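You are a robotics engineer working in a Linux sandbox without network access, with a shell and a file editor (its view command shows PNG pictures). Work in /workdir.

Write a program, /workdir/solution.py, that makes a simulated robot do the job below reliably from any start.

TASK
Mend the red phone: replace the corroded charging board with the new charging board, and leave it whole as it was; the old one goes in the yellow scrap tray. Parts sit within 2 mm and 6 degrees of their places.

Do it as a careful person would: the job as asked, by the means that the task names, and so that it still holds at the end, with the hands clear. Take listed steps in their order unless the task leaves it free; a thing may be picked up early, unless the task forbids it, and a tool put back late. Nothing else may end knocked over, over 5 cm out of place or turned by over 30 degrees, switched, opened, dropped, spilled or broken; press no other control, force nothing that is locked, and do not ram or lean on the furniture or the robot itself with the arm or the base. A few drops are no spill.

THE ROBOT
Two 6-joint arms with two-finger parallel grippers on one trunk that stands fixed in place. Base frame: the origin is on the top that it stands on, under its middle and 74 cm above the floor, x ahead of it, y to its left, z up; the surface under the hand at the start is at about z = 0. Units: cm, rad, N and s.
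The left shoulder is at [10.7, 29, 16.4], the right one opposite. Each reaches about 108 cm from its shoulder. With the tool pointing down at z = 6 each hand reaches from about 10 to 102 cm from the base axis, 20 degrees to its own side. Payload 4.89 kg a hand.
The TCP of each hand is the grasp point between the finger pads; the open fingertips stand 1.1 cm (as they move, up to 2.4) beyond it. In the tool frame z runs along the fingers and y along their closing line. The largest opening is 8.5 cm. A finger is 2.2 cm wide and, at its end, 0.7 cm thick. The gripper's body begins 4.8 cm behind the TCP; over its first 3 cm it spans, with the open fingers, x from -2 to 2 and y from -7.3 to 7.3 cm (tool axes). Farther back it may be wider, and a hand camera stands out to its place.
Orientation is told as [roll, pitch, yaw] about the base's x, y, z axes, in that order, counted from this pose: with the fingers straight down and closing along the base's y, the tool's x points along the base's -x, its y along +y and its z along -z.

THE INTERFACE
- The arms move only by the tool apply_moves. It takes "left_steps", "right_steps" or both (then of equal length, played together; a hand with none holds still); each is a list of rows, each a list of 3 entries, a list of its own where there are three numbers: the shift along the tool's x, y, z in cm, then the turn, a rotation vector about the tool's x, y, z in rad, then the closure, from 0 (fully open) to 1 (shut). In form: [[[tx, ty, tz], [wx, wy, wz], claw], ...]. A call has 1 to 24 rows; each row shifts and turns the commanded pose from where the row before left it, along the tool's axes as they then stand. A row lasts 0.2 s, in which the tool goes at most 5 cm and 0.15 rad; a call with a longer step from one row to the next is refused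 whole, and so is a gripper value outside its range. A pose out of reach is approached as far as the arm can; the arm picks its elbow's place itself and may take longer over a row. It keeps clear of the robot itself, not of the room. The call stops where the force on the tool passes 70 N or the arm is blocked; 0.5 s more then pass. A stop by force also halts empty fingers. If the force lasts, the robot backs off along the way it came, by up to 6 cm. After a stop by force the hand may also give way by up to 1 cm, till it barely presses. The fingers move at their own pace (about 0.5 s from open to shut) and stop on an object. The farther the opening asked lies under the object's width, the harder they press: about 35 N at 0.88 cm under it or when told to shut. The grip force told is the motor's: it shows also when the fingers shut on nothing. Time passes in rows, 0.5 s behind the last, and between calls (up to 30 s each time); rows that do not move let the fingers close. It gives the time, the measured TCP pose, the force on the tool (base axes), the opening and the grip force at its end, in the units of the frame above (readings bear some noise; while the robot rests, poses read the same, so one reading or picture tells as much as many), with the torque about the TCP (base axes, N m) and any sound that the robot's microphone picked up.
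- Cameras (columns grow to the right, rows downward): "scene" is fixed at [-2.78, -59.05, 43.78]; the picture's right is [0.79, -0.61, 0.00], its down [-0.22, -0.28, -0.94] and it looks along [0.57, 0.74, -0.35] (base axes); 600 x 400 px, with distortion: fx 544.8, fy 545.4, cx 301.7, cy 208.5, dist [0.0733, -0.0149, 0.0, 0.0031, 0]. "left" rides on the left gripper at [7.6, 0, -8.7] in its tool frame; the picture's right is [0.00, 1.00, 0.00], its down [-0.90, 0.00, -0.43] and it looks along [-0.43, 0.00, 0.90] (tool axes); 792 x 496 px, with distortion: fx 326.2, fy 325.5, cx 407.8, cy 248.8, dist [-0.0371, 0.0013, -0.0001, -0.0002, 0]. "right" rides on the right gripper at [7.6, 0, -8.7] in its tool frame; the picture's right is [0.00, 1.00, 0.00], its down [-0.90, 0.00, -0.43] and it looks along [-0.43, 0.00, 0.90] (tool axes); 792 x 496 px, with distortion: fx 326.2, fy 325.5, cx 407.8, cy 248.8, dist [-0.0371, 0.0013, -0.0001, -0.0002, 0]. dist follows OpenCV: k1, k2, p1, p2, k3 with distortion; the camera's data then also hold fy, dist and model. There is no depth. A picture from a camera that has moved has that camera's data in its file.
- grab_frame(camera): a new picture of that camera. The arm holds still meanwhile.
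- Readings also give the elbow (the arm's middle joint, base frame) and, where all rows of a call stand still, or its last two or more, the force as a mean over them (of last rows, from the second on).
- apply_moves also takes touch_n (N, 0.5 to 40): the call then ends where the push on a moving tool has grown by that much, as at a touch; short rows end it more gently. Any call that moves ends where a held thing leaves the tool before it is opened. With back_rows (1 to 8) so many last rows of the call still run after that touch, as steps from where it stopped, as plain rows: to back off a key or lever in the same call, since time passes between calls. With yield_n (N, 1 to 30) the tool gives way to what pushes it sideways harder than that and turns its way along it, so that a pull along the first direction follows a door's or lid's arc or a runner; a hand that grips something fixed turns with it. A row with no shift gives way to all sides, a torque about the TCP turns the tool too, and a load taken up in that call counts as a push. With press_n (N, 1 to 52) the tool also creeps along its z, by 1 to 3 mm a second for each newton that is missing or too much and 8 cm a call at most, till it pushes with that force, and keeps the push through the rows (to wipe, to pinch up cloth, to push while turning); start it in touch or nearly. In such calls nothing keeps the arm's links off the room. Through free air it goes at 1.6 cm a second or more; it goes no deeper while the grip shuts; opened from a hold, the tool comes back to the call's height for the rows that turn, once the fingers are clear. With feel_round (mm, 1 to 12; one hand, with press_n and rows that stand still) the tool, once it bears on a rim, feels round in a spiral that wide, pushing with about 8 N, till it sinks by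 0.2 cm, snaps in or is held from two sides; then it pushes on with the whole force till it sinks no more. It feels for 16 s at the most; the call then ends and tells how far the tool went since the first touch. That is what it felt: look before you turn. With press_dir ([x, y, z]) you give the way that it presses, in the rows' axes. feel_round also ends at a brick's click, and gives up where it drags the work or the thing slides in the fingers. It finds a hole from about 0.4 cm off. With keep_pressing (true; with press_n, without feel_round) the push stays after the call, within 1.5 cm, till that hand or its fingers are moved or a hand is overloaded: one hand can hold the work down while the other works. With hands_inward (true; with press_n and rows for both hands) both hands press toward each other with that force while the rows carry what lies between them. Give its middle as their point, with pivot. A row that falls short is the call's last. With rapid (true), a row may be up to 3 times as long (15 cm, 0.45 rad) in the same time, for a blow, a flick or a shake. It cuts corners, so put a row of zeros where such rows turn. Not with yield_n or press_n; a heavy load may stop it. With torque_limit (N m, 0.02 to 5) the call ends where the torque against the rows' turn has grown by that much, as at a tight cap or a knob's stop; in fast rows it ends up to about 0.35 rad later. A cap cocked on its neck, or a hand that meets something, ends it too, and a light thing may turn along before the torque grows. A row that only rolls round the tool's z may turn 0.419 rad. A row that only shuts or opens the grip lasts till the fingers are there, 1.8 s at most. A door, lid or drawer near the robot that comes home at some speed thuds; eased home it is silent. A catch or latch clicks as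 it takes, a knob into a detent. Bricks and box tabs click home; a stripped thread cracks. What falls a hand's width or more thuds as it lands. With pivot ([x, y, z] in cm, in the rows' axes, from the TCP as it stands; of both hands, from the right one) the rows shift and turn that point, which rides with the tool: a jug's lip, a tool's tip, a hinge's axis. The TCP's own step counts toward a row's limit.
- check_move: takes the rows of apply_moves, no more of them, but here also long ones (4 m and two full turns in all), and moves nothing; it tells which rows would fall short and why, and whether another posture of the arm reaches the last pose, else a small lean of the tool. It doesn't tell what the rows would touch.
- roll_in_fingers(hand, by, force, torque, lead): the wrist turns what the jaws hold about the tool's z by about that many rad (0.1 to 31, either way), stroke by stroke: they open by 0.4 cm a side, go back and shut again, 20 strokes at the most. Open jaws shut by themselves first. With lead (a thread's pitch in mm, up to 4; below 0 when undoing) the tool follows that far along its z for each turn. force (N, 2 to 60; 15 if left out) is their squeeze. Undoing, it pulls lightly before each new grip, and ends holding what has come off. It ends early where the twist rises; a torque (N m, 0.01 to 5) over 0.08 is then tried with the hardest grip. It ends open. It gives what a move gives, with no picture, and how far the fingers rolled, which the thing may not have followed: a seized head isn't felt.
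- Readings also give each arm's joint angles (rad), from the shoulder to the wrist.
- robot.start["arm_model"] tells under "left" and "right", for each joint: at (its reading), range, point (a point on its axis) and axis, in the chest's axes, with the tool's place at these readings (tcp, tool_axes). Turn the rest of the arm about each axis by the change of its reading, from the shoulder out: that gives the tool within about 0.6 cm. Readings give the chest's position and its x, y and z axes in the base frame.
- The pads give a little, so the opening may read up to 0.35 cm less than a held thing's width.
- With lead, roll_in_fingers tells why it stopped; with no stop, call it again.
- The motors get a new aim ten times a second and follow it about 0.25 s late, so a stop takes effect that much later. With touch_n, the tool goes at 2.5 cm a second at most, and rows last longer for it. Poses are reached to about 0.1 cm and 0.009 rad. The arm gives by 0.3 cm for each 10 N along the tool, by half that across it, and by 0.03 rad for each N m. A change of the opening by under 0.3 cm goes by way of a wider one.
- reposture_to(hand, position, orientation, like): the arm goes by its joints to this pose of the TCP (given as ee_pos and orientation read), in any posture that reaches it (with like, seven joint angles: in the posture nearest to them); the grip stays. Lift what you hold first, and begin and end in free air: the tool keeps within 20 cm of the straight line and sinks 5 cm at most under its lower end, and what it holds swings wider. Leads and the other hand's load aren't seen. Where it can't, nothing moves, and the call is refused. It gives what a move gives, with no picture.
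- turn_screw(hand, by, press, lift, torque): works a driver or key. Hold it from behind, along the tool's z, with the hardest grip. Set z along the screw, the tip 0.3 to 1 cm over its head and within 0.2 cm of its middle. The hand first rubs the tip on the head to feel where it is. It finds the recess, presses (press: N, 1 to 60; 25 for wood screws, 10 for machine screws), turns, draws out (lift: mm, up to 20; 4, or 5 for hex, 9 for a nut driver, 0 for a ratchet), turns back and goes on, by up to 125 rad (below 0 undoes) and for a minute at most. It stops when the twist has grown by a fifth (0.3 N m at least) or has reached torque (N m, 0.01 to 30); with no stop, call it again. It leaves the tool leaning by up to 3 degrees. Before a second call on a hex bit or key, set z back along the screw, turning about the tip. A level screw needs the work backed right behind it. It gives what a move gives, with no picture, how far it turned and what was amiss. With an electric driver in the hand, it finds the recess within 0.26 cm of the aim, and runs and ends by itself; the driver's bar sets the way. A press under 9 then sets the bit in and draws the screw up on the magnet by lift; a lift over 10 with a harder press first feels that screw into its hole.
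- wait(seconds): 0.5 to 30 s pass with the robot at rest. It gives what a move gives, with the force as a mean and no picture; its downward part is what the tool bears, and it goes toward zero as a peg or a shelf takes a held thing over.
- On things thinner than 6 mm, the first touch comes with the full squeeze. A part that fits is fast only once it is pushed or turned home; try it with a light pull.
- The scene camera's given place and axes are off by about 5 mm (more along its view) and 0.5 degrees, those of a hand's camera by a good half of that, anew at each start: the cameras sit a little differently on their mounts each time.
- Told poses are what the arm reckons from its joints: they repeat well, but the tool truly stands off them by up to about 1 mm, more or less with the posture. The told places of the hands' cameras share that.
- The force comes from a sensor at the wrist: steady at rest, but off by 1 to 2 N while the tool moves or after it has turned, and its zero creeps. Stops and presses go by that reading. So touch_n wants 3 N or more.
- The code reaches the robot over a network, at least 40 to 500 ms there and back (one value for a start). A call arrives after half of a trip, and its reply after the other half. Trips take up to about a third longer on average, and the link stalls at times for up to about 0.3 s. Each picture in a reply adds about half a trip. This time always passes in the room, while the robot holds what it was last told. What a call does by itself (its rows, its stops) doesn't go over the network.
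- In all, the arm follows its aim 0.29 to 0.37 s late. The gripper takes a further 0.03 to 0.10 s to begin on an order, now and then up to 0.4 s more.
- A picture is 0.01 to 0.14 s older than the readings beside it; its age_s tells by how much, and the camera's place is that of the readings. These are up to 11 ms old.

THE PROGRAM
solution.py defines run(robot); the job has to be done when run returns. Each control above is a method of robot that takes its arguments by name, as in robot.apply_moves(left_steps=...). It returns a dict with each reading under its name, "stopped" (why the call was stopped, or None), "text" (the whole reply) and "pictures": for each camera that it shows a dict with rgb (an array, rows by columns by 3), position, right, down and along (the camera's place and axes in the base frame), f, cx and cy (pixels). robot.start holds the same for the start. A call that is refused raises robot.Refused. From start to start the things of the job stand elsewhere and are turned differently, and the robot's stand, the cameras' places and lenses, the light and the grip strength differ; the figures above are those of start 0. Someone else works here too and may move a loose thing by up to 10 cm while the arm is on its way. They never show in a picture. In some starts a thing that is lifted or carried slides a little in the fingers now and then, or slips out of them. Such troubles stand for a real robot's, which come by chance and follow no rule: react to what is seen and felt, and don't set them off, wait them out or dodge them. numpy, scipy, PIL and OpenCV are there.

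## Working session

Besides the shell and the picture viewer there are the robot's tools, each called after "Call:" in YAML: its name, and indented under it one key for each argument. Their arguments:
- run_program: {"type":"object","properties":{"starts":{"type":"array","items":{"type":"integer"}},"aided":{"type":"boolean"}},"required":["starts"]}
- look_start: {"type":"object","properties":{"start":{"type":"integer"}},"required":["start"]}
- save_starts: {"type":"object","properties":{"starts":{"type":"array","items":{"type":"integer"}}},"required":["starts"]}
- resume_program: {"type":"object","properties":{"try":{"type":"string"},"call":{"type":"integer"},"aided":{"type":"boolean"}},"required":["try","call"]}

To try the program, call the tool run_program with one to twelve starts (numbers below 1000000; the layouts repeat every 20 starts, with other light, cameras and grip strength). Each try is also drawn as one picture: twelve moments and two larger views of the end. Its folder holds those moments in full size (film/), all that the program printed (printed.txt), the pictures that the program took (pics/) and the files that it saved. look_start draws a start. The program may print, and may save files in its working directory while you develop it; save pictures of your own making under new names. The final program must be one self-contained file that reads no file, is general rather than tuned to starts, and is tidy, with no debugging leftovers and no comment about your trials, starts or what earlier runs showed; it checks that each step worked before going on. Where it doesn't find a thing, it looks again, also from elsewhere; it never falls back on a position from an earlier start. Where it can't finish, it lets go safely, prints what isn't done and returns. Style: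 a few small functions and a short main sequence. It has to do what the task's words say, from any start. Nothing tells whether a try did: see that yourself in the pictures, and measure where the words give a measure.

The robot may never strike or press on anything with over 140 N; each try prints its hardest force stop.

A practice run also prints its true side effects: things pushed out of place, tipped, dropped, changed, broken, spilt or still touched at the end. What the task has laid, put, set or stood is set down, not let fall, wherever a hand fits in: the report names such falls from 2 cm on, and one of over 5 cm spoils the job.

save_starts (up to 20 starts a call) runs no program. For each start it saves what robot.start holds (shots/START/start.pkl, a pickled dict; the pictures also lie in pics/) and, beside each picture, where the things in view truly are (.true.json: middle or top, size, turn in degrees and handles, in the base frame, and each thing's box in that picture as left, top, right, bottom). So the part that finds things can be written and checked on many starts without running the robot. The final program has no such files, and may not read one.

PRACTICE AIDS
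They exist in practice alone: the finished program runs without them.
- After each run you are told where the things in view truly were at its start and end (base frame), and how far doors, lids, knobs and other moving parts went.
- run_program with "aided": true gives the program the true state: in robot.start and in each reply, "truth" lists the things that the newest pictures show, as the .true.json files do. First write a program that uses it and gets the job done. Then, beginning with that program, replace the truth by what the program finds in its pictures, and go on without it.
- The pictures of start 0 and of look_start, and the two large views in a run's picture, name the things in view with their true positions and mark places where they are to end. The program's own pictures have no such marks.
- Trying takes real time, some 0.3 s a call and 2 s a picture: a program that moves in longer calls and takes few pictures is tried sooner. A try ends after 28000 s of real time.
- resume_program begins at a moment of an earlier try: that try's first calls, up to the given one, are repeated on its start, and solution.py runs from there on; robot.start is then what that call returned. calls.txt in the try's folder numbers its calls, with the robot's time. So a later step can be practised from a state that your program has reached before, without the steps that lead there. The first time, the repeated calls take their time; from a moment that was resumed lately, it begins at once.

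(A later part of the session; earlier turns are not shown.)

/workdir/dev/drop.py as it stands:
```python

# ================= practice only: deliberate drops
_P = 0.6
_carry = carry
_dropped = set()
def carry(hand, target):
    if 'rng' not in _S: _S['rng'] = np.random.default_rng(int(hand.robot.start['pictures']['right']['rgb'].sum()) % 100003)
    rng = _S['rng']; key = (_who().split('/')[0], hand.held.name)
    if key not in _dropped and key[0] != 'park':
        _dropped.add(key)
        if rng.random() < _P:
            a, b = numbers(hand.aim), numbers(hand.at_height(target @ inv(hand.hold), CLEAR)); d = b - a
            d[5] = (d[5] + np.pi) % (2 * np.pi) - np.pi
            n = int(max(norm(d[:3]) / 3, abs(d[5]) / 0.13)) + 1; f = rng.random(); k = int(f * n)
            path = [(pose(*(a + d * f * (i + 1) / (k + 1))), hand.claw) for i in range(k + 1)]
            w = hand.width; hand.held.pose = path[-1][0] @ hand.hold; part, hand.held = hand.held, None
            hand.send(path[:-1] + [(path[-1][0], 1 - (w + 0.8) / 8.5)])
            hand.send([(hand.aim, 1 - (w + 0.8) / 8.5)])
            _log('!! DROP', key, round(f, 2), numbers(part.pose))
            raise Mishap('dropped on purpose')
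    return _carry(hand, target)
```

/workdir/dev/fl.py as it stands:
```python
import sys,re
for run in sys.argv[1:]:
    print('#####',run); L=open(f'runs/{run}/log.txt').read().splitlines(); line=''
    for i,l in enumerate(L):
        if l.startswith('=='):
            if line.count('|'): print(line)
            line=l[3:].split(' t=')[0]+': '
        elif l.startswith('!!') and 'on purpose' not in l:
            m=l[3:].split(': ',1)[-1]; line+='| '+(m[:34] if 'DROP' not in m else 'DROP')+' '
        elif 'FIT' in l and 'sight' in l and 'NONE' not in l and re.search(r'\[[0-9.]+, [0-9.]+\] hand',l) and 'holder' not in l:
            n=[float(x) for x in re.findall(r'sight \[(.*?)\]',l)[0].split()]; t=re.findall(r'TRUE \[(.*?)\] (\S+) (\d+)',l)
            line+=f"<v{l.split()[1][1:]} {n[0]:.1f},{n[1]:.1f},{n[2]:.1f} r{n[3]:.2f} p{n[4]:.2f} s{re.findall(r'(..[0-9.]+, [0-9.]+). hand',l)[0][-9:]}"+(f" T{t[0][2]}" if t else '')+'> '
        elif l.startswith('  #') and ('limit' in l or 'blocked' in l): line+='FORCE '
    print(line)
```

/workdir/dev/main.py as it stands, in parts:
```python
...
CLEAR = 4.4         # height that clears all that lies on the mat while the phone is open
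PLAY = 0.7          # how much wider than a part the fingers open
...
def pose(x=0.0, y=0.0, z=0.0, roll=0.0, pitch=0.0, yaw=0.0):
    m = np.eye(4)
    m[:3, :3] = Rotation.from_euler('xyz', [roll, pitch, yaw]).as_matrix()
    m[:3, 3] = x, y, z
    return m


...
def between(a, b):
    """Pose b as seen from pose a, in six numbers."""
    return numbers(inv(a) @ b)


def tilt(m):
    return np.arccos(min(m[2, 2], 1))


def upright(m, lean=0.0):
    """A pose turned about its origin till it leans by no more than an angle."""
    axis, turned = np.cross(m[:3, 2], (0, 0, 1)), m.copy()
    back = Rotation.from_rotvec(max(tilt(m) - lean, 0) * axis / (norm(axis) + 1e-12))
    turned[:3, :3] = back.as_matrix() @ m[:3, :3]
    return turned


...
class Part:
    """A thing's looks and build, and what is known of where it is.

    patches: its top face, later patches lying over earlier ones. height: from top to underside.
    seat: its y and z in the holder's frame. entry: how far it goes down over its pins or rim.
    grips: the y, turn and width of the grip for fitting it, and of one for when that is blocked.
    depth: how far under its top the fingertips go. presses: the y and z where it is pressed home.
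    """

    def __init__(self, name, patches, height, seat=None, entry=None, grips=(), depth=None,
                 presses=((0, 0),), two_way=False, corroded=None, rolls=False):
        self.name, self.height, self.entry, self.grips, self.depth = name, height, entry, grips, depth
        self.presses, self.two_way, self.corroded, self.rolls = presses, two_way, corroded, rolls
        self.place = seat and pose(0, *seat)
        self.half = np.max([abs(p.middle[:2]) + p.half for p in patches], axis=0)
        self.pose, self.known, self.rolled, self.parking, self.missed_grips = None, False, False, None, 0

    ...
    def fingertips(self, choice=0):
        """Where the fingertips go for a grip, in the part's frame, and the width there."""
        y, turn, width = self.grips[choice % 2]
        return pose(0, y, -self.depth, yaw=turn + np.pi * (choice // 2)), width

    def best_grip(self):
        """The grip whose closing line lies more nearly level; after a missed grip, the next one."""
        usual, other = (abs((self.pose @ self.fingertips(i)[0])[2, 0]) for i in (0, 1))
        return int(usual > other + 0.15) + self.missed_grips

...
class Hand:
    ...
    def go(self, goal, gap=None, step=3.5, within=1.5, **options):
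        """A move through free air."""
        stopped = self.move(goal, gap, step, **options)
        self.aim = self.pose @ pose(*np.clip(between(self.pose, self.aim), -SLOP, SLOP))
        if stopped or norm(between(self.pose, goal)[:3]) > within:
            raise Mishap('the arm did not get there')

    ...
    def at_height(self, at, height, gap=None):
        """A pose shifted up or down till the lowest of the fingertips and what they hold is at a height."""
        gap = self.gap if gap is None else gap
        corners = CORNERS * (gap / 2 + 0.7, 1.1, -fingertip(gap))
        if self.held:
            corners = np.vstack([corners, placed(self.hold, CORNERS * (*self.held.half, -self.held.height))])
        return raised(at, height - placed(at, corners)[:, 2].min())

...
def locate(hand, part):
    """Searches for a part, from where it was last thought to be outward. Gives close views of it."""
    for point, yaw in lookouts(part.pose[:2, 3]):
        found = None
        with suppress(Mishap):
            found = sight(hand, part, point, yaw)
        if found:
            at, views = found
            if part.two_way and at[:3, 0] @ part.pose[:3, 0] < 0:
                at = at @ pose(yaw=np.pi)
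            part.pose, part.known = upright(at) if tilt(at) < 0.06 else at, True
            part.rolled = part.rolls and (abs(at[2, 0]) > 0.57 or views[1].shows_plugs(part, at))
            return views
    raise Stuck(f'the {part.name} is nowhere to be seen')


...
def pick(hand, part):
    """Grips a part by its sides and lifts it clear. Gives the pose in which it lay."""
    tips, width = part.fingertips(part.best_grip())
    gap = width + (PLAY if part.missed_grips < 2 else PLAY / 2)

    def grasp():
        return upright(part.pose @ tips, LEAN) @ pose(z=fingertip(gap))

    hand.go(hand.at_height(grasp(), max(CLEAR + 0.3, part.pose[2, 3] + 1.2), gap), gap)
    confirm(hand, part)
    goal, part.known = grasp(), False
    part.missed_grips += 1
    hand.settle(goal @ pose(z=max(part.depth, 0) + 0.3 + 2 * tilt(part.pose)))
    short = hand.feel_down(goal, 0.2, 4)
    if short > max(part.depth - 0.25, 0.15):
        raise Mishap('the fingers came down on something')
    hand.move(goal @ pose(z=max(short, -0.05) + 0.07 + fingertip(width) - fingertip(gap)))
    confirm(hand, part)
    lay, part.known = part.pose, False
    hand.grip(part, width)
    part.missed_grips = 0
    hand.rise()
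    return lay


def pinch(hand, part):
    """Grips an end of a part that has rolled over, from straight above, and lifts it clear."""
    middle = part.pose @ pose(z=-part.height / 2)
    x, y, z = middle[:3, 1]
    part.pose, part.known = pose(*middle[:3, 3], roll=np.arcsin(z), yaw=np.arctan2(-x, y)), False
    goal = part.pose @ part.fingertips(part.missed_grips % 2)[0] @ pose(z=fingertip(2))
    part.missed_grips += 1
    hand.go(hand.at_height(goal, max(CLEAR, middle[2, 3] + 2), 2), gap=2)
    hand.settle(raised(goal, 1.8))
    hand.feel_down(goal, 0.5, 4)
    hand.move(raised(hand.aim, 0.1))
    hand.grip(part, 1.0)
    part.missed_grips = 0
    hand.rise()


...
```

View /workdir/dev/o.png

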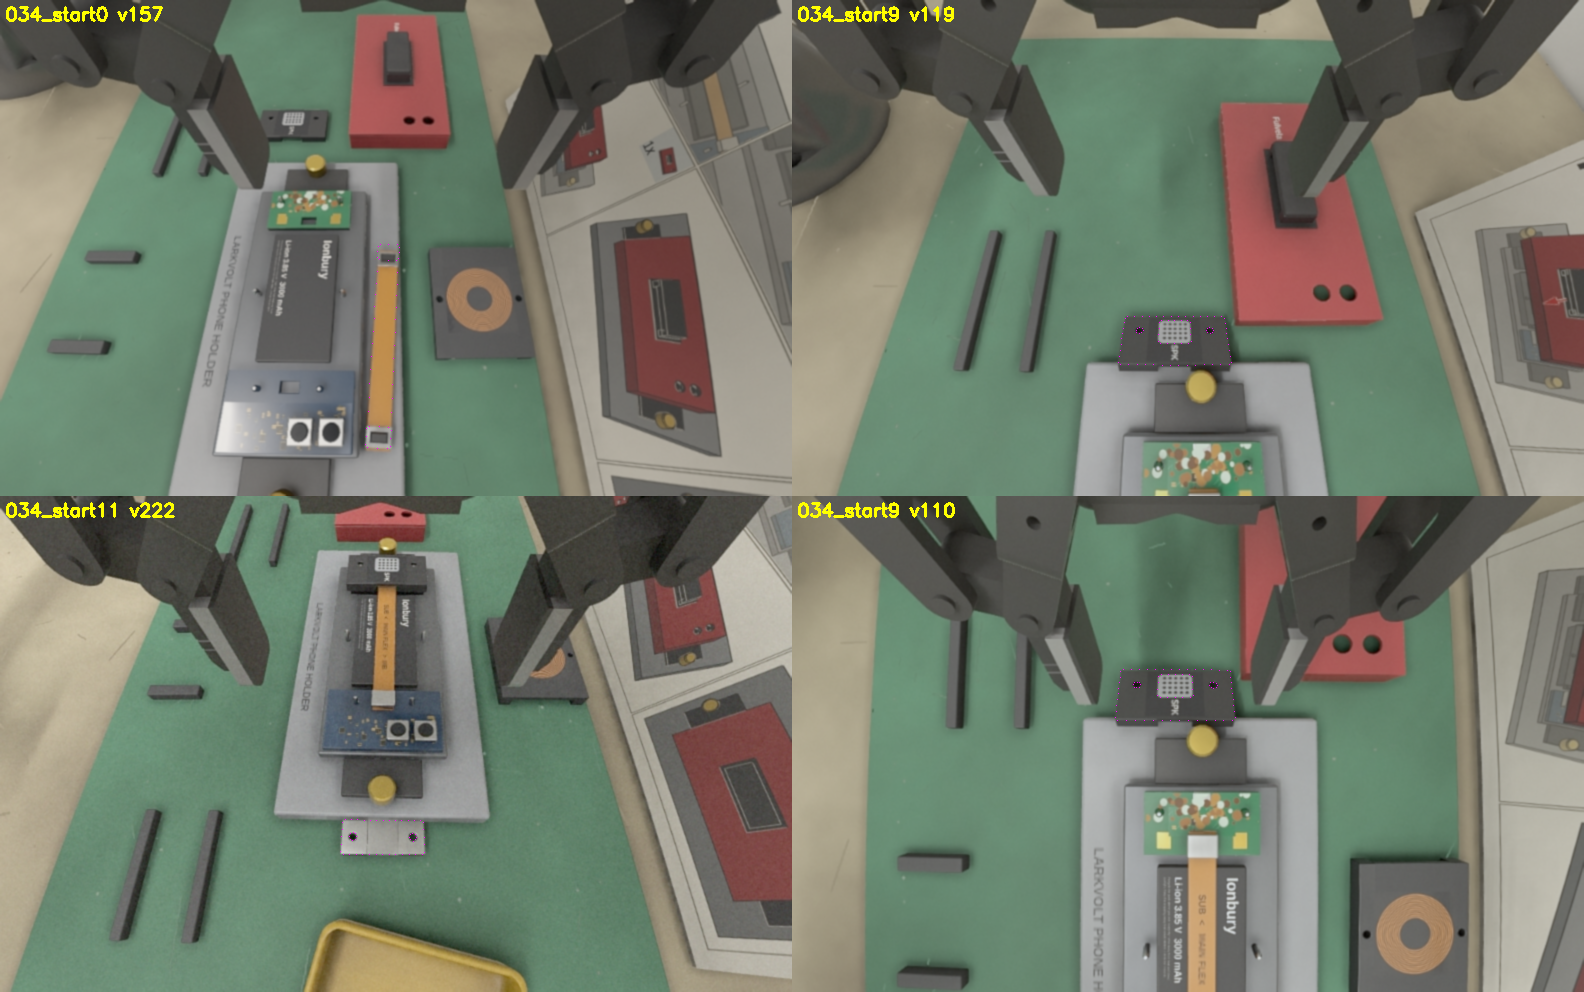

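```bash
cd /workdir && python3 - <<'E'
s=open('dev/main.py').read()
def rep(a,b):
    global s
    assert s.count(a)==1,(s.count(a),a)
    s=s.replace(a,b)
rep('''        """Where the fingertips go for a grip, in the part's frame, and the width there."""
        y, turn, width = self.grips[choice % 2]
        return pose(0, y, -self.depth, yaw=turn + np.pi * (choice // 2)), width
''','''        """Where the fingertips go for a grip, in the part's frame, and the width there.

        Later choices are the same two grips shifted to either side, then with the hand turned about.
        """
        y, turn, width = self.grips[choice % 2]
        aside = (0, -1, 1)[choice // 2 % 3]
        return pose(0, y, -self.depth, yaw=turn + np.pi * (choice // 6)) @ pose(y=aside), width
''')
rep("part.fingertips(part.missed_grips % 2)[0]","part.fingertips(part.missed_grips % 6)[0]")
open('dev/main.py','w').write(s)
h=open('dev/drop.py').read()
h=h.replace('''        if rng.random() < _P:
''','''        if rng.random() < _P:
            if hand.held.rolls:
                sl = target @ pose(yaw=-np.copysign(np.pi / 4, hand.hold[0, 0]))
                hand.go(hand.at_height(pose(*(hand.held.pose - target)[:3, 3]) @ sl @ inv(hand.hold), CLEAR), step=3); target = sl
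''')
open('dev/drop.py','w').write(h)
E
cat dev/main.py dev/dbg.py dev/drop.py > solution.py && python3 -c "import ast;ast.parse(open('solution.py').read())"
```

```text
(no output)
```

Call:
run_program:
  starts: [9,11,0,1,2,3,7,10]
  aided: true

```text
start 9: the program ran to its end; ended at 1620 s after 1190 calls; force stops 0; side effects: none; picture: runs/035_start9/film.png
truly, at the start (base frame, cm): new charging board middle [27.8, -9.5, 1.7], turned -90.0 degrees; red back shell middle [38.8, 13.5, 3.9], turned -90.0 degrees; fix scrap top [38.8, -10.8, 1.2], turned -95.0 degrees; phone repair leaflet middle [64.0, 13.5, 13.3], turned -90.0 degrees; yellow scrap tray middle [38.8, -10.8, 1.9], turned -95.0 degrees; clamped phone middle [38.8, 13.5, 2.3], turned -90.0 degrees; green repair board middle [36.8, 13.5, 0.8], turned -90.0 degrees
truly, at the end (base frame, cm): new charging board middle [38.8, 19.7, 3.0], turned -90.0 degrees; brown flex strip middle [38.8, 13.8, 3.3], turned -90.0 degrees; black speaker module middle [38.8, 19.7, 3.9], turned -90.0 degrees; silver connector cover middle [38.7, 0.2, 1.1], turned -90.0 degrees; grey charging coil middle [49.4, 13.7, 1.3], turned -90.0 degrees; red back shell middle [45.8, 34.9, 2.3], turned -88.0 degrees; corroded charging board middle [38.6, -10.7, 1.4], turned 175.0 degrees; fix scrap top [38.8, -10.8, 1.2], turned -95.0 degrees; yellow scrap tray middle [38.8, -10.8, 1.9], turned -95.0 degrees; clamped phone middle [38.8, 13.5, 2.3], turned -90.0 degrees; green repair board middle [36.8, 13.5, 0.8], turned -90.0 degrees
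back shell: dropped on purpose
coil: dropped on purpose
flex strip: dropped on purpose
corroded board: dropped on purpose
corroded board: the fingers did not close on it
corroded board: the fingers came down on something
corroded board: the fingers did not close on it
corroded board: the fingers came down on something
flex strip: dropped on purpose
flex strip: the fingers came down on something
flex strip: it lies askew in the fingers
speaker: dropped on purpose
speaker: the speaker is not where it was expected
speaker: the fingers came down on something
speaker: the arm did not get there
speaker: it lies askew in the fingers
speaker: the speaker is not where it was expected
Stopped: the speaker is nowhere to be seen. Not done:
  put in (speaker)
  put in (connector cover)
  put in (coil)
  put in (back shell)
  check tray (corroded board)
END t 1619.5

start 11: the program ran to its end; ended at 1090 s after 762 calls; force stops 0; side effects: none; picture: runs/035_start11/film.png
truly, at the start (base frame, cm): new charging board middle [22.8, -14.5, 1.7], turned -90.0 degrees; red back shell middle [33.8, 8.5, 3.9], turned -90.0 degrees; fix scrap top [34.3, -14.1, 1.2], turned -104.0 degrees; phone repair leaflet middle [59.7, 10.9, 13.3], turned -91.0 degrees; yellow scrap tray middle [34.3, -14.1, 1.9], turned -104.0 degrees; clamped phone middle [33.8, 8.5, 2.3], turned -90.0 degrees; green repair board middle [31.8, 8.5, 0.8], turned -90.0 degrees
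truly, at the end (base frame, cm): red back shell middle [33.7, 8.5, 3.9], turned -91.0 degrees; corroded charging board middle [34.3, -14.1, 1.4], turned 165.0 degrees; fix scrap top [34.3, -14.1, 1.2], turned -104.0 degrees; yellow scrap tray middle [34.3, -14.1, 1.9], turned -104.0 degrees; clamped phone middle [33.7, 8.5, 2.3], turned -90.0 degrees; green repair board middle [31.8, 8.5, 0.8], turned -90.0 degrees; phone repair leaflet middle [59.7, 10.9, 13.3], turned -91.0 degrees
back shell: dropped on purpose
coil: dropped on purpose
coil: the fingers came down on something
connector cover: dropped on purpose
speaker: dropped on purpose
speaker: the fingers came down on something
flex strip: dropped on purpose
new board: dropped on purpose
new board: it lies askew in the fingers
flex strip: the flex strip is not where it was expected
speaker: dropped on purpose
speaker: it lies askew in the fingers
coil: dropped on purpose
coil: it lies askew in the fingers
END t 1089.7

start 0: the program ran to its end; ended at 773 s after 562 calls; force stops 0; side effects: none; picture: runs/035_start0/film.png
truly, at the start (base frame, cm): new charging board middle [27.8, -9.5, 1.7], turned -90.0 degrees; red back shell middle [38.8, 13.5, 3.9], turned -90.0 degrees; fix scrap top [42.2, -5.8, 1.2], turned 80.0 degrees; phone repair leaflet middle [64.2, 11.9, 13.3], turned -90.0 degrees; yellow scrap tray middle [42.2, -5.8, 1.9], turned 80.0 degrees; clamped phone middle [38.8, 13.5, 2.3], turned -90.0 degrees
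truly, at the end (base frame, cm): new charging board middle [27.8, -9.5, 1.7], turned -90.0 degrees; brown flex strip middle [50.8, 3.5, 1.2], turned -91.0 degrees; black speaker module middle [36.5, 29.2, 1.1], turned -90.0 degrees; silver connector cover middle [34.5, 0.5, 1.1], turned -90.0 degrees; grey charging coil middle [49.4, 13.8, 1.3], turned -90.0 degrees; red back shell middle [44.9, 34.8, 2.3], turned -90.0 degrees; corroded charging board middle [42.5, 2.8, 2.8], turned -152.0 degrees; fix scrap top [42.2, -5.9, 1.2], turned 80.0 degrees; yellow scrap tray middle [42.2, -5.9, 1.9], turned 80.0 degrees; clamped phone middle [38.8, 13.5, 2.3], turned -90.0 degrees; phone repair leaflet middle [64.2, 11.9, 13.3], turned -90.0 degrees; green repair board middle [36.8, 13.5, 0.8], turned -90.0 degrees
connector cover: dropped on purpose
flex strip: dropped on purpose
corroded board: dropped on purpose
corroded board: the fingers came down on something
corroded board: the fingers came down on something
corroded board: the fingers came down on something
corroded board: the fingers did not close on it
corroded board: the fingers came down on something
corroded board: the fingers did not close on it
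corroded board: the fingers came down on something
corroded board: the fingers did not close on it
corroded board: the corroded board is not where it was expected
corroded board: the corroded board is not where it was expected
corroded board: the corroded board is not where it was expected
corroded board: the corroded board is not where it was expected
corroded board: the corroded board is not where it was expected
corroded board: the corroded board is not where it was expected
corroded board: the corroded board is not where it was expected
Stopped: the corroded board gave trouble 16 times. Not done:
  scrap (corroded board)
  put in (new board)
  put in (flex strip)
  put in (speaker)
  put in (connector cover)
  put in (coil)
  put in (back shell)
  check tray (corroded board)
END t 772.7

start 1: the program ran to its end; ended at 858 s after 709 calls; force stops 0; side effects: none; picture: runs/035_start1/film.png
truly, at the start (base frame, cm): new charging board middle [22.8, -14.5, 1.7], turned -90.0 degrees; red back shell middle [33.8, 8.5, 3.9], turned -90.0 degrees; fix scrap top [35.2, -13.8, 1.2], turned -175.0 degrees; phone repair leaflet middle [59.6, 9.2, 13.3], turned -91.0 degrees; yellow scrap tray middle [35.2, -13.8, 1.9], turned -175.0 degrees; clamped phone middle [33.8, 8.5, 2.3], turned -90.0 degrees; green repair board middle [31.8, 8.5, 0.8], turned -90.0 degrees
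truly, at the end (base frame, cm): red back shell middle [33.7, 8.5, 3.9], turned -90.0 degrees; corroded charging board middle [35.1, -13.8, 1.4], turned -86.0 degrees; fix scrap top [35.2, -13.8, 1.2], turned -175.0 degrees; yellow scrap tray middle [35.2, -13.8, 1.9], turned -175.0 degrees; clamped phone middle [33.7, 8.5, 2.3], turned -90.0 degrees; green repair board middle [31.8, 8.5, 0.8], turned -90.0 degrees; phone repair leaflet middle [59.6, 9.2, 13.3], turned -91.0 degrees
back shell: dropped on purpose
coil: dropped on purpose
connector cover: dropped on purpose
speaker: dropped on purpose
flex strip: dropped on purpose
flex strip: the flex strip is not where it was expected
new board: dropped on purpose
new board: it lies askew in the fingers
flex strip: dropped on purpose
coil: dropped on purpose
back shell: dropped on purpose
back shell: the phone holder is not where it was expected
back shell: it lies askew in the fingers
END t 858.1

start 2: the program ran to its end; ended at 1064 s after 665 calls; force stops 0; side effects: none; picture: runs/035_start2/film.png
truly, at the start (base frame, cm): new charging board middle [27.8, -4.5, 1.7], turned -90.0 degrees; red back shell middle [38.8, 18.5, 3.9], turned -90.0 degrees; fix scrap top [43.8, -11.5, 1.2], turned -90.0 degrees; yellow scrap tray middle [43.8, -11.5, 1.9], turned -90.0 degrees; phone repair leaflet middle [64.0, 18.5, 13.3], turned -90.0 degrees
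truly, at the end (base frame, cm): red back shell middle [38.8, 18.5, 3.9], turned -90.0 degrees; corroded charging board middle [43.8, -11.5, 1.4], turned 179.0 degrees; fix scrap top [43.8, -11.5, 1.2], turned -90.0 degrees; yellow scrap tray middle [43.8, -11.5, 1.9], turned -90.0 degrees; clamped phone middle [38.8, 18.5, 2.3], turned -90.0 degrees; green repair board middle [36.8, 18.5, 0.8], turned -90.0 degrees; phone repair leaflet middle [64.0, 18.5, 13.3], turned -90.0 degrees
back shell: dropped on purpose
back shell: the phone holder is not where it was expected
coil: dropped on purpose
coil: the fingers came down on something
new board: dropped on purpose
new board: it slipped out of the fingers
new board: it lies askew in the fingers
connector cover: dropped on purpose
connector cover: the fingers came down on something
connector cover: the arm did not get there
connector cover: it lies askew in the fingers
END t 1064.2

start 3: the program ran to its end; ended at 1158 s after 773 calls; force stops 0; side effects: none; picture: runs/035_start3/film.png
truly, at the start (base frame, cm): new charging board middle [27.8, -9.5, 1.7], turned -90.0 degrees; red back shell middle [38.8, 13.5, 3.9], turned -90.0 degrees; fix scrap top [43.8, -16.5, 1.2], turned -90.0 degrees; yellow scrap tray middle [43.8, -16.5, 1.9], turned -90.0 degrees; phone repair leaflet middle [64.6, 10.5, 13.3], turned -91.0 degrees; clamped phone middle [38.8, 13.5, 2.3], turned -90.0 degrees; green repair board middle [36.8, 13.5, 0.8], turned -90.0 degrees
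truly, at the end (base frame, cm): red back shell middle [38.8, 13.5, 3.9], turned -90.0 degrees; corroded charging board middle [43.9, -16.6, 1.4], turned -180.0 degrees; fix scrap top [43.8, -16.5, 1.2], turned -90.0 degrees; yellow scrap tray middle [43.8, -16.5, 1.9], turned -90.0 degrees; phone repair leaflet middle [64.6, 10.5, 13.3], turned -91.0 degrees; clamped phone middle [38.8, 13.5, 2.3], turned -90.0 degrees; green repair board middle [36.8, 13.5, 0.8], turned -90.0 degrees
back shell: dropped on purpose
back shell: the phone holder is not where it was expected
connector cover: dropped on purpose
connector cover: the fingers came down on something
connector cover: the fingers came down on something
corroded board: dropped on purpose
flex strip: dropped on purpose
flex strip: it had rolled over, and was given a quarter turn
flex strip: it had rolled over, and was given a quarter turn
flex strip: it had rolled over, and was given a quarter turn
coil: dropped on purpose
coil: the coil is not where it was expected
coil: it slipped out of the fingers
coil: the arm did not get there
back shell: dropped on purpose
END t 1157.7

start 7: the program ran to its end; ended at 1083 s after 715 calls; force stops 0; side effects: none; picture: runs/035_start7/film.png
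truly, at the start (base frame, cm): new charging board middle [27.8, -4.5, 1.7], turned -90.0 degrees; red back shell middle [38.8, 18.5, 3.9], turned -90.0 degrees; fix scrap top [43.8, -11.5, 1.2], turned -90.0 degrees; yellow scrap tray middle [43.8, -11.5, 1.9], turned -90.0 degrees; phone repair leaflet middle [64.6, 23.0, 13.3], turned -90.0 degrees; clamped phone middle [38.8, 18.5, 2.3], turned -90.0 degrees; green repair board middle [36.8, 18.5, 0.8], turned -90.0 degrees
truly, at the end (base frame, cm): red back shell middle [38.7, 18.5, 3.9], turned -90.0 degrees; corroded charging board middle [43.9, -11.4, 1.4], turned 180.0 degrees; fix scrap top [43.8, -11.5, 1.2], turned -90.0 degrees; yellow scrap tray middle [43.8, -11.5, 1.9], turned -90.0 degrees; clamped phone middle [38.7, 18.5, 2.3], turned -90.0 degrees; green repair board middle [36.8, 18.5, 0.8], turned -90.0 degrees; phone repair leaflet middle [64.6, 23.0, 13.3], turned -90.0 degrees
back shell: dropped on purpose
speaker: dropped on purpose
flex strip: dropped on purpose
flex strip: the fingers did not close on it
corroded board: it slipped out of the fingers
corroded board: the fingers came down on something
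flex strip: dropped on purpose
flex strip: the fingers came down on something
flex strip: it lies askew in the fingers
coil: dropped on purpose
coil: the fingers came down on something
coil: it lies askew in the fingers
END t 1082.4

start 10: the program ran to its end; ended at 1151 s after 865 calls; force stops 0; side effects: none; picture: runs/035_start10/film.png
truly, at the start (base frame, cm): new charging board middle [22.8, -4.5, 1.7], turned -90.0 degrees; red back shell middle [33.8, 18.5, 3.9], turned -90.0 degrees; fix scrap top [38.8, -11.5, 1.2], turned -90.0 degrees; yellow scrap tray middle [38.8, -11.5, 1.9], turned -90.0 degrees; phone repair leaflet middle [59.5, 15.4, 13.3], turned -91.0 degrees; clamped phone middle [33.8, 18.5, 2.3], turned -90.0 degrees; green repair board middle [31.8, 18.5, 0.8], turned -90.0 degrees
truly, at the end (base frame, cm): red back shell middle [33.8, 18.5, 3.9], turned -90.0 degrees; corroded charging board middle [38.8, -11.4, 1.4], turned -180.0 degrees; fix scrap top [38.8, -11.5, 1.2], turned -90.0 degrees; yellow scrap tray middle [38.8, -11.5, 1.9], turned -90.0 degrees; phone repair leaflet middle [59.5, 15.4, 13.3], turned -91.0 degrees; clamped phone middle [33.8, 18.5, 2.3], turned -90.0 degrees; green repair board middle [31.8, 18.5, 0.8], turned -90.0 degrees
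speaker: dropped on purpose
speaker: the arm cannot take up that pose
speaker: the fingers came down on something
speaker: the arm did not get there
speaker: the fingers came down on something
flex strip: dropped on purpose
flex strip: it had rolled over, and was given a quarter turn
flex strip: it had rolled over, and was given a quarter turn
new board: dropped on purpose
flex strip: dropped on purpose
flex strip: the fingers came down on something
flex strip: it lies askew in the fingers
connector cover: dropped on purpose
coil: dropped on purpose
coil: the fingers came down on something
coil: it lies askew in the fingers
back shell: dropped on purpose
back shell: the phone holder is not where it was expected
back shell: it lies askew in the fingers
END t 1150.7
```

```bash
cd /workdir; grep -n "askew" runs/035_start9/log.txt | tail -1; awk '/speaker: it lies askew/{f=1} f' runs/035_start9/log.txt | grep -v "survey/go\|sight/go" | cut -c1-220 | sed -n 18,60p; python3 dev/fl.py 035_start0 | tail -1 | cut -c1-1300;
```

```text
707:!! speaker: it lies askew in the fingers
  #938 1274.8 put_in/pick n=1 [36.74, 28.75, 2.73] [-0.002, 0.002, 1.571] F [0.8, 0.7, -0.2] gap 6.33 0.1  
 FIT v244 speaker put_in/pick/confirm [36.714 28.783  1.405 -0.001 -0.     0.003] [0.4] hand [-0.029  0.036 -1.335  0.001] TRUE [36.7, 28.8, 1.1] -90.0 180 0.1s
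  #941 1277.7 put_in/pick/grip/fingers n=3 [36.74, 28.75, 2.74] [-0.002, 0.002, 1.571] F [0.4, 0.3, -0.2] gap 5.59 38.5  
  #942 1280.1 put_in/pick/rise/go n=8 [36.73, 28.73, 6.44] [-0.002, 0.002, 1.571] F [0.2, 0.3, -1.1] gap 5.59 38.0  
  #943 1281.7 put_in/carry/carry/go n=4 [38.82, 19.49, 6.47] [-0.002, 0.007, 1.562] F [0.2, 0.4, -1.0] gap 5.59 38.2  
 FIT v245 speaker put_in/lower_into/measure_hold NONE TRUE [38.8, 19.5, 4.9] -90.0 180 0.4s
  #946 1284.5 put_in/lower_into/settle/go n=1 [38.8, 19.5, 6.09] [-0.007, 0.003, 1.569] F [-0.2, -0.4, 0.6] gap 5.59 37.4  
  #947 1287.0 put_in/lower_into/feel_down n=12 [38.81, 19.48, 5.57] [-0.005, 0.004, 1.569] F [-0.4, 0.6, 1.1] gap 5.59 38.4  stopped in row 9 (right hand): TOUCH
  #948 1288.6 put_in/lower_into/feel_down n=8 [38.81, 19.48, 5.57] [-0.005, 0.004, 1.569] F [-0.3, 0.5, 1.3] gap 5.59 38.0  stopped in row 5 (right hand): TOUCH
   FEEL from [-0.001 -0.041  0.916 -0.003 -0.005 -0.001] to [ 0.008 -0.061  0.396]
  #949 1289.8 put_in/lower_into/rise/go n=2 [38.83, 19.47, 6.43] [-0.005, 0.004, 1.569] F [0.6, 0.2, -1.3] gap 5.59 38.1  
 FIT v246 speaker put_in/lower_into/measure_hold NONE TRUE [38.8, 19.5, 4.8] -90.0 180 0.4s
  #952 1292.6 put_in/lower_into/settle/go n=1 [38.72, 19.39, 5.98] [0.002, -0.004, 1.569] F [-0.1, 0.7, 0.5] gap 5.59 37.7  
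  #953 1293.6 put_in/lower_into/settle/go n=1 [38.81, 19.49, 6.07] [0.0, -0.004, 1.569] F [-0.2, 0.2, 0.3] gap 5.59 37.8  
  #954 1294.6 put_in/lower_into/settle/go n=1 [38.88, 19.4, 6.07] [0.0, -0.004, 1.569] F [1.0, -0.2, -0.2] gap 5.59 38.5  
  #955 1297.0 put_in/lower_into/feel_down n=12 [38.85, 19.46, 5.54] [0.0, -0.002, 1.569] F [-0.4, -0.4, 0.8] gap 5.59 38.3  stopped in row 9 (right hand): TOUCH
  #956 1298.5 put_in/lower_into/feel_down n=7 [38.85, 19.46, 5.54] [0.0, -0.002, 1.569] F [-0.4, -0.2, 1.5] gap 5.59 38.2  stopped in row 4 (right hand): TOUCH
   FEEL from [ 0.081 -0.027  0.894  0.003  0.002 -0.002] to [0.05  0.033 0.364]
  #957 1299.7 put_in/lower_into/rise/go n=2 [38.85, 19.44, 6.42] [0.0, -0.004, 1.569] F [-0.6, 0.5, -0.3] gap 5.59 37.4  
 FIT v247 speaker put_in/lower_into/measure_hold NONE TRUE [38.9, 19.5, 4.8] -90.0 180 0.4s
  #960 1302.5 put_in/lower_into/settle/go n=1 [38.85, 19.59, 6.1] [0.0, -0.004, 1.578] F [0.5, 0.1, -0.1] gap 5.59 37.0  
  #961 1304.9 put_in/lower_into/feel_down n=12 [38.83, 19.58, 5.57] [0.0, -0.002, 1.578] F [0.0, -0.3, 2.0] gap 5.59 37.8  stopped in row 9 (right hand): TOUCH
  #962 1306.4 put_in/lower_into/feel_down n=8 [38.83, 19.59, 5.56] [0.0, -0.002, 1.578] F [-0.2, -0.1, 0.7] gap 5.59 38.5  stopped in row 5 (right hand): TOUCH
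   FEEL from [ 0.05  -0.054  0.923  0.002  0.002  0.006] to [ 0.029 -0.055  0.383]
  #963 1307.6 put_in/lower_into/rise/go n=2 [38.83, 19.59, 6.39] [0.0, -0.004, 1.578] F [0.2, 0.2, -0.8] gap 5.59 38.0  
 FIT v248 speaker put_in/lower_into/measure_hold NONE TRUE [38.8, 19.6, 4.8] -90.0 180 0.5s
  #966 1310.5 put_in/lower_into/settle/go n=1 [38.89, 19.5, 6.03] [0.002, -0.004, 1.569] F [-1.8, 0.4, -0.2] gap 5.59 38.6  
  #967 1312.9 put_in/lower_into/feel_down n=12 [38.88, 19.49, 5.55] [0.0, -0.002, 1.569] F [0.2, -0.6, 1.7] gap 5.59 38.5  stopped in row 9 (right hand): TOUCH
  #968 1314.7 put_in/lower_into/feel_down n=8 [38.88, 19.5, 5.55] [0.0, -0.004, 1.569] F [-0.5, 0.9, 0.7] gap 5.59 38.0  stopped in row 5 (right hand): TOUCH
   FEEL from [-0.02  -0.032  0.854  0.002  0.004 -0.003] to [-0.031 -0.033  0.374]
  #969 1315.8 put_in/lower_into/rise/go n=2 [38.88, 19.52, 6.45] [0.0, -0.004, 1.569] F [0.6, 0.5, -0.4] gap 5.59 38.0  
 FIT v249 speaker put_in/lower_into/measure_hold NONE TRUE [38.9, 19.6, 4.8] -90.0 180 0.5s
  #972 1318.7 put_in/lower_into/settle/go n=1 [38.72, 19.54, 6.1] [-0.005, 0.004, 1.569] F [-0.5, -0.4, -0.3] gap 5.59 37.9  
  #973 1321.1 put_in/lower_into/feel_down n=12 [38.72, 19.52, 5.54] [-0.005, 0.004, 1.569] F [0.4, -0.2, 0.6] gap 5.59 37.7  stopped in row 9 (right hand): TOUCH
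  #974 1322.6 put_in/lower_into/feel_down n=7 [38.73, 19.53, 5.53] [-0.005, 0.004, 1.569] F [0.0, 1.4, 1.9] gap 5.59 38.0  stopped in row 4 (right hand): TOUCH
   FEEL from [ 0.031  0.008  0.927 -0.006 -0.003 -0.003] to [ 0.04  -0.003  0.357]
  #975 1324.2 put_in/lower_into/press n=4 [38.75, 19.55, 5.5] [-0.007, 0.004, 1.569] F [-1.3, -0.4, 11.3] gap 5.59 38.4  
  #976 1325.8 put_in/release/fingers n=1 [38.74, 19.54, 5.53] [-0.006, 0.003, 1.569] F [-0.4, 1.1, 0.6] gap 6.33 0.1  
  #977 1327.0 put_in/release/rise/go n=2 [38.74, 19.58, 7.3] [-0.007, 0.002, 1.569] F [-0.3, 0.6, 0.1] gap 6.33 0.1  
  #978 1328.6 put_in/press_home/go n=1 [38.74, 19.56, 7.38] [0.005, -0.009, 1.569] F [0.0, 0.4, -0.2] gap 0.0 29.7  
  #979 1329.6 put_in/press_home/go n=1 [38.75, 19.56, 6.75] [0.005, -0.009, 1.569] F [0.2, 0.7, 0.0] gap 0.0 29.7  
  #980 1331.9 put_in/press_home/feel_down n=8 [38.74, 19.58, 6.14] [0.005, -0.007, 1.569] F [-1.2, -0.7, 4.2] gap 0.0 29.7  
   FEEL from [-0.051 -0.025  0.487  0.009  0.005  0.001] to [-0.061 -0.005 -0.123]
scrap corroded board: | DROP <v59 41.9,2.8,3.0 r-0.38 p-0.06 s.77, 0.76 T23> | the fingers came down on something <v65 41.9,2.8,3.1 r-0.38 p-0.06 s.76, 0.75 T23> | the fingers came down on something <v71 41.9,2.8,3.1 r-0.38 p-0.06 s.75, 0.77 T23> | the fingers came down on something <v77 41.9,2.8,3.1 r-0.38 p-0.06 s.77, 0.77 T23> | the fingers did not close on it <v84 41.9,2.8,3.1 r-0.37 p-0.06 s.77, 0.77 T22> | the fingers came down on something <v90 41.9,2.8,3.1 r-0.36 p-0.06 s.78, 0.76 T22> | the fingers did not close on it <v97 42.3,2.8,3.0 r-0.46 p-0.00 s.69, 0.72 T28> | the fingers came down on something <v103 42.2,2.8,2.9 r-0.33 p-0.04 s.77, 0.76 T20> | the fingers did not close on it <v110 42.6,2.8,2.9 r-0.32 p-0.04 s.78, 0.78 T19> | the corroded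 board is not where it <v116 42.6,2.8,2.9 r-0.32 p-0.04 s.77, 0.76 T19> | the corroded board is not where it <v122 42.6,2.8,2.9 r-0.32 p-0.04 s.76, 0.77 T19> | the corroded board is not where it <v128 42.6,2.8,2.9 r-0.32 p-0.04 s.76, 0.77 T19> | the corroded board is not where it <v134 42.6,2.8,2.9 r-0.32 p-0.04 s.77, 0.77 T19> | the corroded board is not where it <v140 42.6,2.8,2.9 r-0.32 p-0.04 s.78, 0.78 T19> | the corroded board is not where it <v146 42.6,2.9,2.9 r-0.31 p-0.03 s.77, 0.76 T19> | the corroded board is not where 
```

```bash
cd /workdir && python3 - <<'E'
s=open('dev/main.py').read()
def rep(a,b):
    global s
    assert s.count(a)==1,(s.count(a),a)
    s=s.replace(a,b)
rep('''    gap = width + (PLAY if part.missed_grips < 2 else PLAY / 2)
''','''    gap = width + (PLAY if part.missed_grips < 2 else PLAY / 2)
    part.missed_grips += 1
''')
rep('''    goal, part.known = grasp(), False
    part.missed_grips += 1
''','''    goal, part.known = grasp(), False
''')
rep('''            part.pose, part.known = upright(at) if tilt(at) < 0.06 else at, True
''','''            if norm(between(part.pose, at)[:2]) > 1.5:
                part.missed_grips = 0
            part.pose, part.known = upright(at) if tilt(at) < 0.06 else at, True
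''')
rep('''    depth: how far under its top the fingertips go. presses: the y and z where it is pressed home.
''','''    depth: how far under its top the fingertips go. presses: the y and z where it is pressed home.
    two_way: it looks the same turned end for end. rolls: it is so narrow that a fall may roll it over.
''')
open('dev/main.py','w').write(s)
E
python3 -m pyflakes dev/main.py 2>&1 | head; awk 'length>120' dev/main.py; sed -n '/^def pick/,/^def measure_hold/p' dev/main.py; sed -n '/^class Job/,$p' dev/main.py
```

```text
python3.13: No module named pyflakes
def pick(hand, part):
    """Grips a part by its sides and lifts it clear. Gives the pose in which it lay."""
    tips, width = part.fingertips(part.best_grip())
    gap = width + (PLAY if part.missed_grips < 2 else PLAY / 2)
    part.missed_grips += 1

    def grasp():
        return upright(part.pose @ tips, LEAN) @ pose(z=fingertip(gap))

    hand.go(hand.at_height(grasp(), max(CLEAR + 0.3, part.pose[2, 3] + 1.2), gap), gap)
    confirm(hand, part)
    goal, part.known = grasp(), False
    hand.settle(goal @ pose(z=max(part.depth, 0) + 0.3 + 2 * tilt(part.pose)))
    short = hand.feel_down(goal, 0.2, 4)
    if short > max(part.depth - 0.25, 0.15):
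        raise Mishap('the fingers came down on something')
    hand.move(goal @ pose(z=max(short, -0.05) + 0.07 + fingertip(width) - fingertip(gap)))
    confirm(hand, part)
    lay, part.known = part.pose, False
    hand.grip(part, width)
    part.missed_grips = 0
    hand.rise()
    return lay


def pinch(hand, part):
    """Grips an end of a part that has rolled over, from straight above, and lifts it clear."""
    middle = part.pose @ pose(z=-part.height / 2)
    x, y, z = middle[:3, 1]
    part.pose, part.known = pose(*middle[:3, 3], roll=np.arcsin(z), yaw=np.arctan2(-x, y)), False
    goal = part.pose @ part.fingertips(part.missed_grips % 6)[0] @ pose(z=fingertip(2))
    part.missed_grips += 1
    hand.go(hand.at_height(goal, max(CLEAR, middle[2, 3] + 2), 2), gap=2)
    hand.settle(raised(goal, 1.8))
    hand.feel_down(goal, 0.5, 4)
    hand.move(raised(hand.aim, 0.1))
    hand.grip(part, 1.0)
    part.missed_grips = 0
    hand.rise()


def hand_over(giver, taker, point):
    """Passes a pinched part to the other hand, which takes its free end a quarter turn further round."""
    part, middle = giver.held, pose(*point, CLEAR + 2, pitch=np.pi / 4, yaw=-np.pi / 2)
    giver.go(middle @ inv(giver.hold), step=2)
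    part.pose = part.pose @ pose(pitch=-np.pi / 2) @ pose(z=part.height / 2)
    goal = part.pose @ pose(0, giver.hold[1, 3], fingertip(1) - 0.7)
    taker.go(goal @ pose(z=6), gap=3.5)
    taker.settle(goal)
    taker.grip(part, 1.0)
    giver.held = None
    giver.fingers(3)
    giver.go(giver.aim @ pose(z=6))
    giver.go(pose(point[0], point[1] - 25, 25, yaw=-np.pi / 2))


def carry(hand, target):
    """Takes the held part to above a pose, as low as clears everything.

    A part that rolls goes slantwise: should it fall, it then lies across the holder's edge, not tight beside it.
    """
    slantwise = target @ pose(yaw=-np.copysign(np.pi / 4, hand.hold[0, 0]))      # toward the wrist's middle
    turned = pose(*(hand.held.pose - target)[:3, 3]) @ slantwise
    for at in (turned, slantwise, target) if hand.held.rolls else (target,):
        hand.go(hand.at_height(at @ inv(hand.hold), CLEAR), step=3)


def set_down(hand, spot):
    """Lowers the held part till it touches the surface at a spot, lets go and looks how it lies."""
    part, goal = hand.held, hand.at_height(spot @ inv(hand.hold), spot[2, 3])
    hand.move(raised(goal, 0.5), step=0.5, touch_n=5)
    if hand.feel_down(goal, 1, 4) > 0.8:
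        raise Mishap('something lies where it was to go')
    hand.release()
    part.pose = spot @ pose(z=part.height)
    confirm(hand, part)


def measure_hold(hand):
class Job:
    def __init__(self, hand, helper):
        self.hand, self.helper, self.overview = hand, helper, None
        self.holder, self.stack, self.old, self.new, self.tray = make_parts()

    def steps(self):
        return ([(self.find_phone, self.stack[0]), (self.look_for, self.new), (self.look_for, self.tray)]
                + [(self.take_out, part) for part in self.stack] + [(self.scrap, self.old)]
                + [(self.put_in, part) for part in [self.new] + self.stack[::-1]] + [(self.check_tray, self.old)])

    def persist(self, step, part):
        """Does a step; after a mishap, lays down what the hand holds and does it again."""
        for _ in range(TRIES):
            try:
                self.hand.rise()
                if self.hand.held:
                    self.park()
                return step(part)
            except Mishap as mishap:
                print(f'{part.name}: {mishap}')
        raise Stuck(f'the {part.name} gave trouble {TRIES} times')

    def find_phone(self, shell):
        """Finds the closed phone, and measures on it how the camera sits on its mount."""
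        hand, shell.pose = self.hand, pose(*BENCH.mean(0))
        views = locate(hand, shell)
        phone = upright(shell.pose)
        phone[2, 3] = MAT + self.holder.height + shell.place[2, 3]
        for spot in (pose(0, 0, 6, yaw=-1.5), pose(0, 1, 7, roll=0.3), pose(0, 1, 6, yaw=0.9), pose(0, 2, 5)):
            hand.go(phone @ spot)
            views.append(hand.look())
        for reaches in ((12, 8), (6, 4), (3, 2), (2,)):
            phone, tweak = fit(shell, phone, views, SLIDING + MOUNT, reaches)
            hand.mount = hand.mount @ tweak
        if min(view.shows(shell, phone) for view in views) < 0.4:
            raise Mishap('the views of the phone do not agree')
        self.holder.pose, self.holder.known, shell.pose = phone @ inv(shell.place), True, None

    def look_for(self, part):
        part.pose = pose(BENCH[:, 0].mean(), self.holder.pose[1, 3] - 25, yaw=-1)
        locate(self.hand, part)

    def survey(self):
        """Measures the holder, which slides easily: from a height that shows the mat round it, then closely.

        Less of it need be in sight after a search, since a fallen part may lie across it.
        """
        least = 0.7 if self.holder.known else 0.35
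        at = upright(find(self.hand, self.holder))
        at[2, 3] = MAT + self.holder.height
        self.holder.pose = at
        self.hand.stand_over(at[:2, 3], 30, numbers(at)[5], 0.45)
        self.overview = confirm(self.hand, self.holder, SLIDING, least)
        self.hand.stand_over(at[:2, 3], 18, numbers(at)[5], 0.52)
        confirm(self.hand, self.holder, SLIDING, least - 0.1)

    def choose_parking(self, part):
        """Notes for a part a free spot of the mat nearby, other than the one it is over."""
        spot = raised(self.holder.pose, -self.holder.height)
        for point, yaw in lookouts(spot[:2, 3]):
            spots = free_spots(self.overview, spot, part)
            if len(spots) or self.hand.held:
                break
            self.hand.stand_over(point, 36, yaw, 0.35)
            self.overview = self.hand.look()
        if not len(spots):
            raise Stuck(f'there is no room on the mat for the {part.name}')
        ways = norm(spots - part.pose[:2, 3], axis=1)
        spot[:2, 3] = spots[np.where(ways > 6, ways, np.inf).argmin()]
        part.parking = spot

    def lift(self, part):
        """Picks a part up. If it has not been touched before, its seat is noted."""
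        self.survey()
        seated = part.pose is None
        part.pose = self.holder.pose @ part.place if seated else find(self.hand, part)
        if part.parking is None:
            self.choose_parking(part)
        if part.rolled:
            self.turn_over(part)
            raise Mishap('it had rolled over, and was given a quarter turn')
        lay = pick(self.hand, part)
        if seated:
            part.place = upright(inv(self.holder.pose) @ lay)

    def turn_over(self, part):
        """Lays a part that has rolled over on its spot of the mat, rolled on by a quarter turn.

        If it then stands on edge it hardly shows in a picture, so it is next gripped where it was laid.
        """
        pinch(self.hand, part)
        try:
            hand_over(self.hand, self.helper, (self.holder.pose[0, 3] + 2, 0))
            carry(self.helper, part.parking)
            part.known = self.helper.gap < part.height + 0.25
        finally:
            stand_by(self.helper)

    def park(self):
        """Lays the held part on its spot of the mat; on another if it has just met something there."""
        part = self.hand.held
        if norm(between(part.parking, part.pose)[:2]) < 1:
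            self.choose_parking(part)
        carry(self.hand, part.parking)
        set_down(self.hand, part.parking)

    def on_mat(self, part):
        at = find(self.hand, part)
        return tilt(at) < 0.06 and at[2, 3] < MAT + part.height + 0.35 and not part.rolled

    def take_out(self, part):
        if part.pose is None or not self.on_mat(part):
            self.lift(part)
            self.park()

    def in_tray(self, board):
        off = between(find(self.hand, self.tray), find(self.hand, board))
        return (abs(off[:2]) < self.tray.half - 1).all() and off[2] < -0.9 and tilt(board.pose) < 0.25

    def scrap(self, board):
        if board.pose is not None and self.in_tray(board):
            return
        find(self.hand, self.tray)
        self.lift(board)
        carry(self.hand, upright(self.tray.pose))
        confirm(self.hand, self.tray)
        self.tray.known = False
        set_down(self.hand, upright(self.tray.pose) @ pose(z=-1.8))
        if not self.in_tray(board):
            raise Mishap('it does not lie in the tray')

    def put_in(self, part):
        self.lift(part)
        speaker = self.stack[3]
        seat = self.holder.pose @ (speaker.place @ pose(0, 0.05, -0.64) if part is self.new else part.place)
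        carry(self.hand, seat)
        lower_into(self.hand, seat)
        self.hand.release()
        part.pose = seat
        if len(part.presses) > 1 or not self.hand.snapped:
            press_home(self.hand, part)
        check_seat(self.hand, part)

    def check_tray(self, board):
        self.tray.known = board.known = False
        self.scrap(board)


def run(robot):
    hand, helper = Hand(robot, 'right'), Hand(robot, 'left')
    job = Job(hand, helper)
    steps = job.steps()
    try:
        stand_by(helper)
        while steps:
            job.persist(*steps[0])
            del steps[0]
    except (Stuck, robot.Refused) as trouble:
        print(f'Stopped: {trouble}. Not done:')
        for step, part in steps:
            print(f'  {step.__name__.replace("_", " ")} ({part.name})')
    let_go(hand, 25)
```

```bash
cd /workdir && cp dev/main.py solution.py && cp dev/main.py dev/main_v3.py && python3 -c "import ast;ast.parse(open('solution.py').read())" && grep -n "truth\|open(\|pickle" solution.py; md5sum solution.py
```

```text
c97c69731fac3929ca124de553e888e0  solution.py
```

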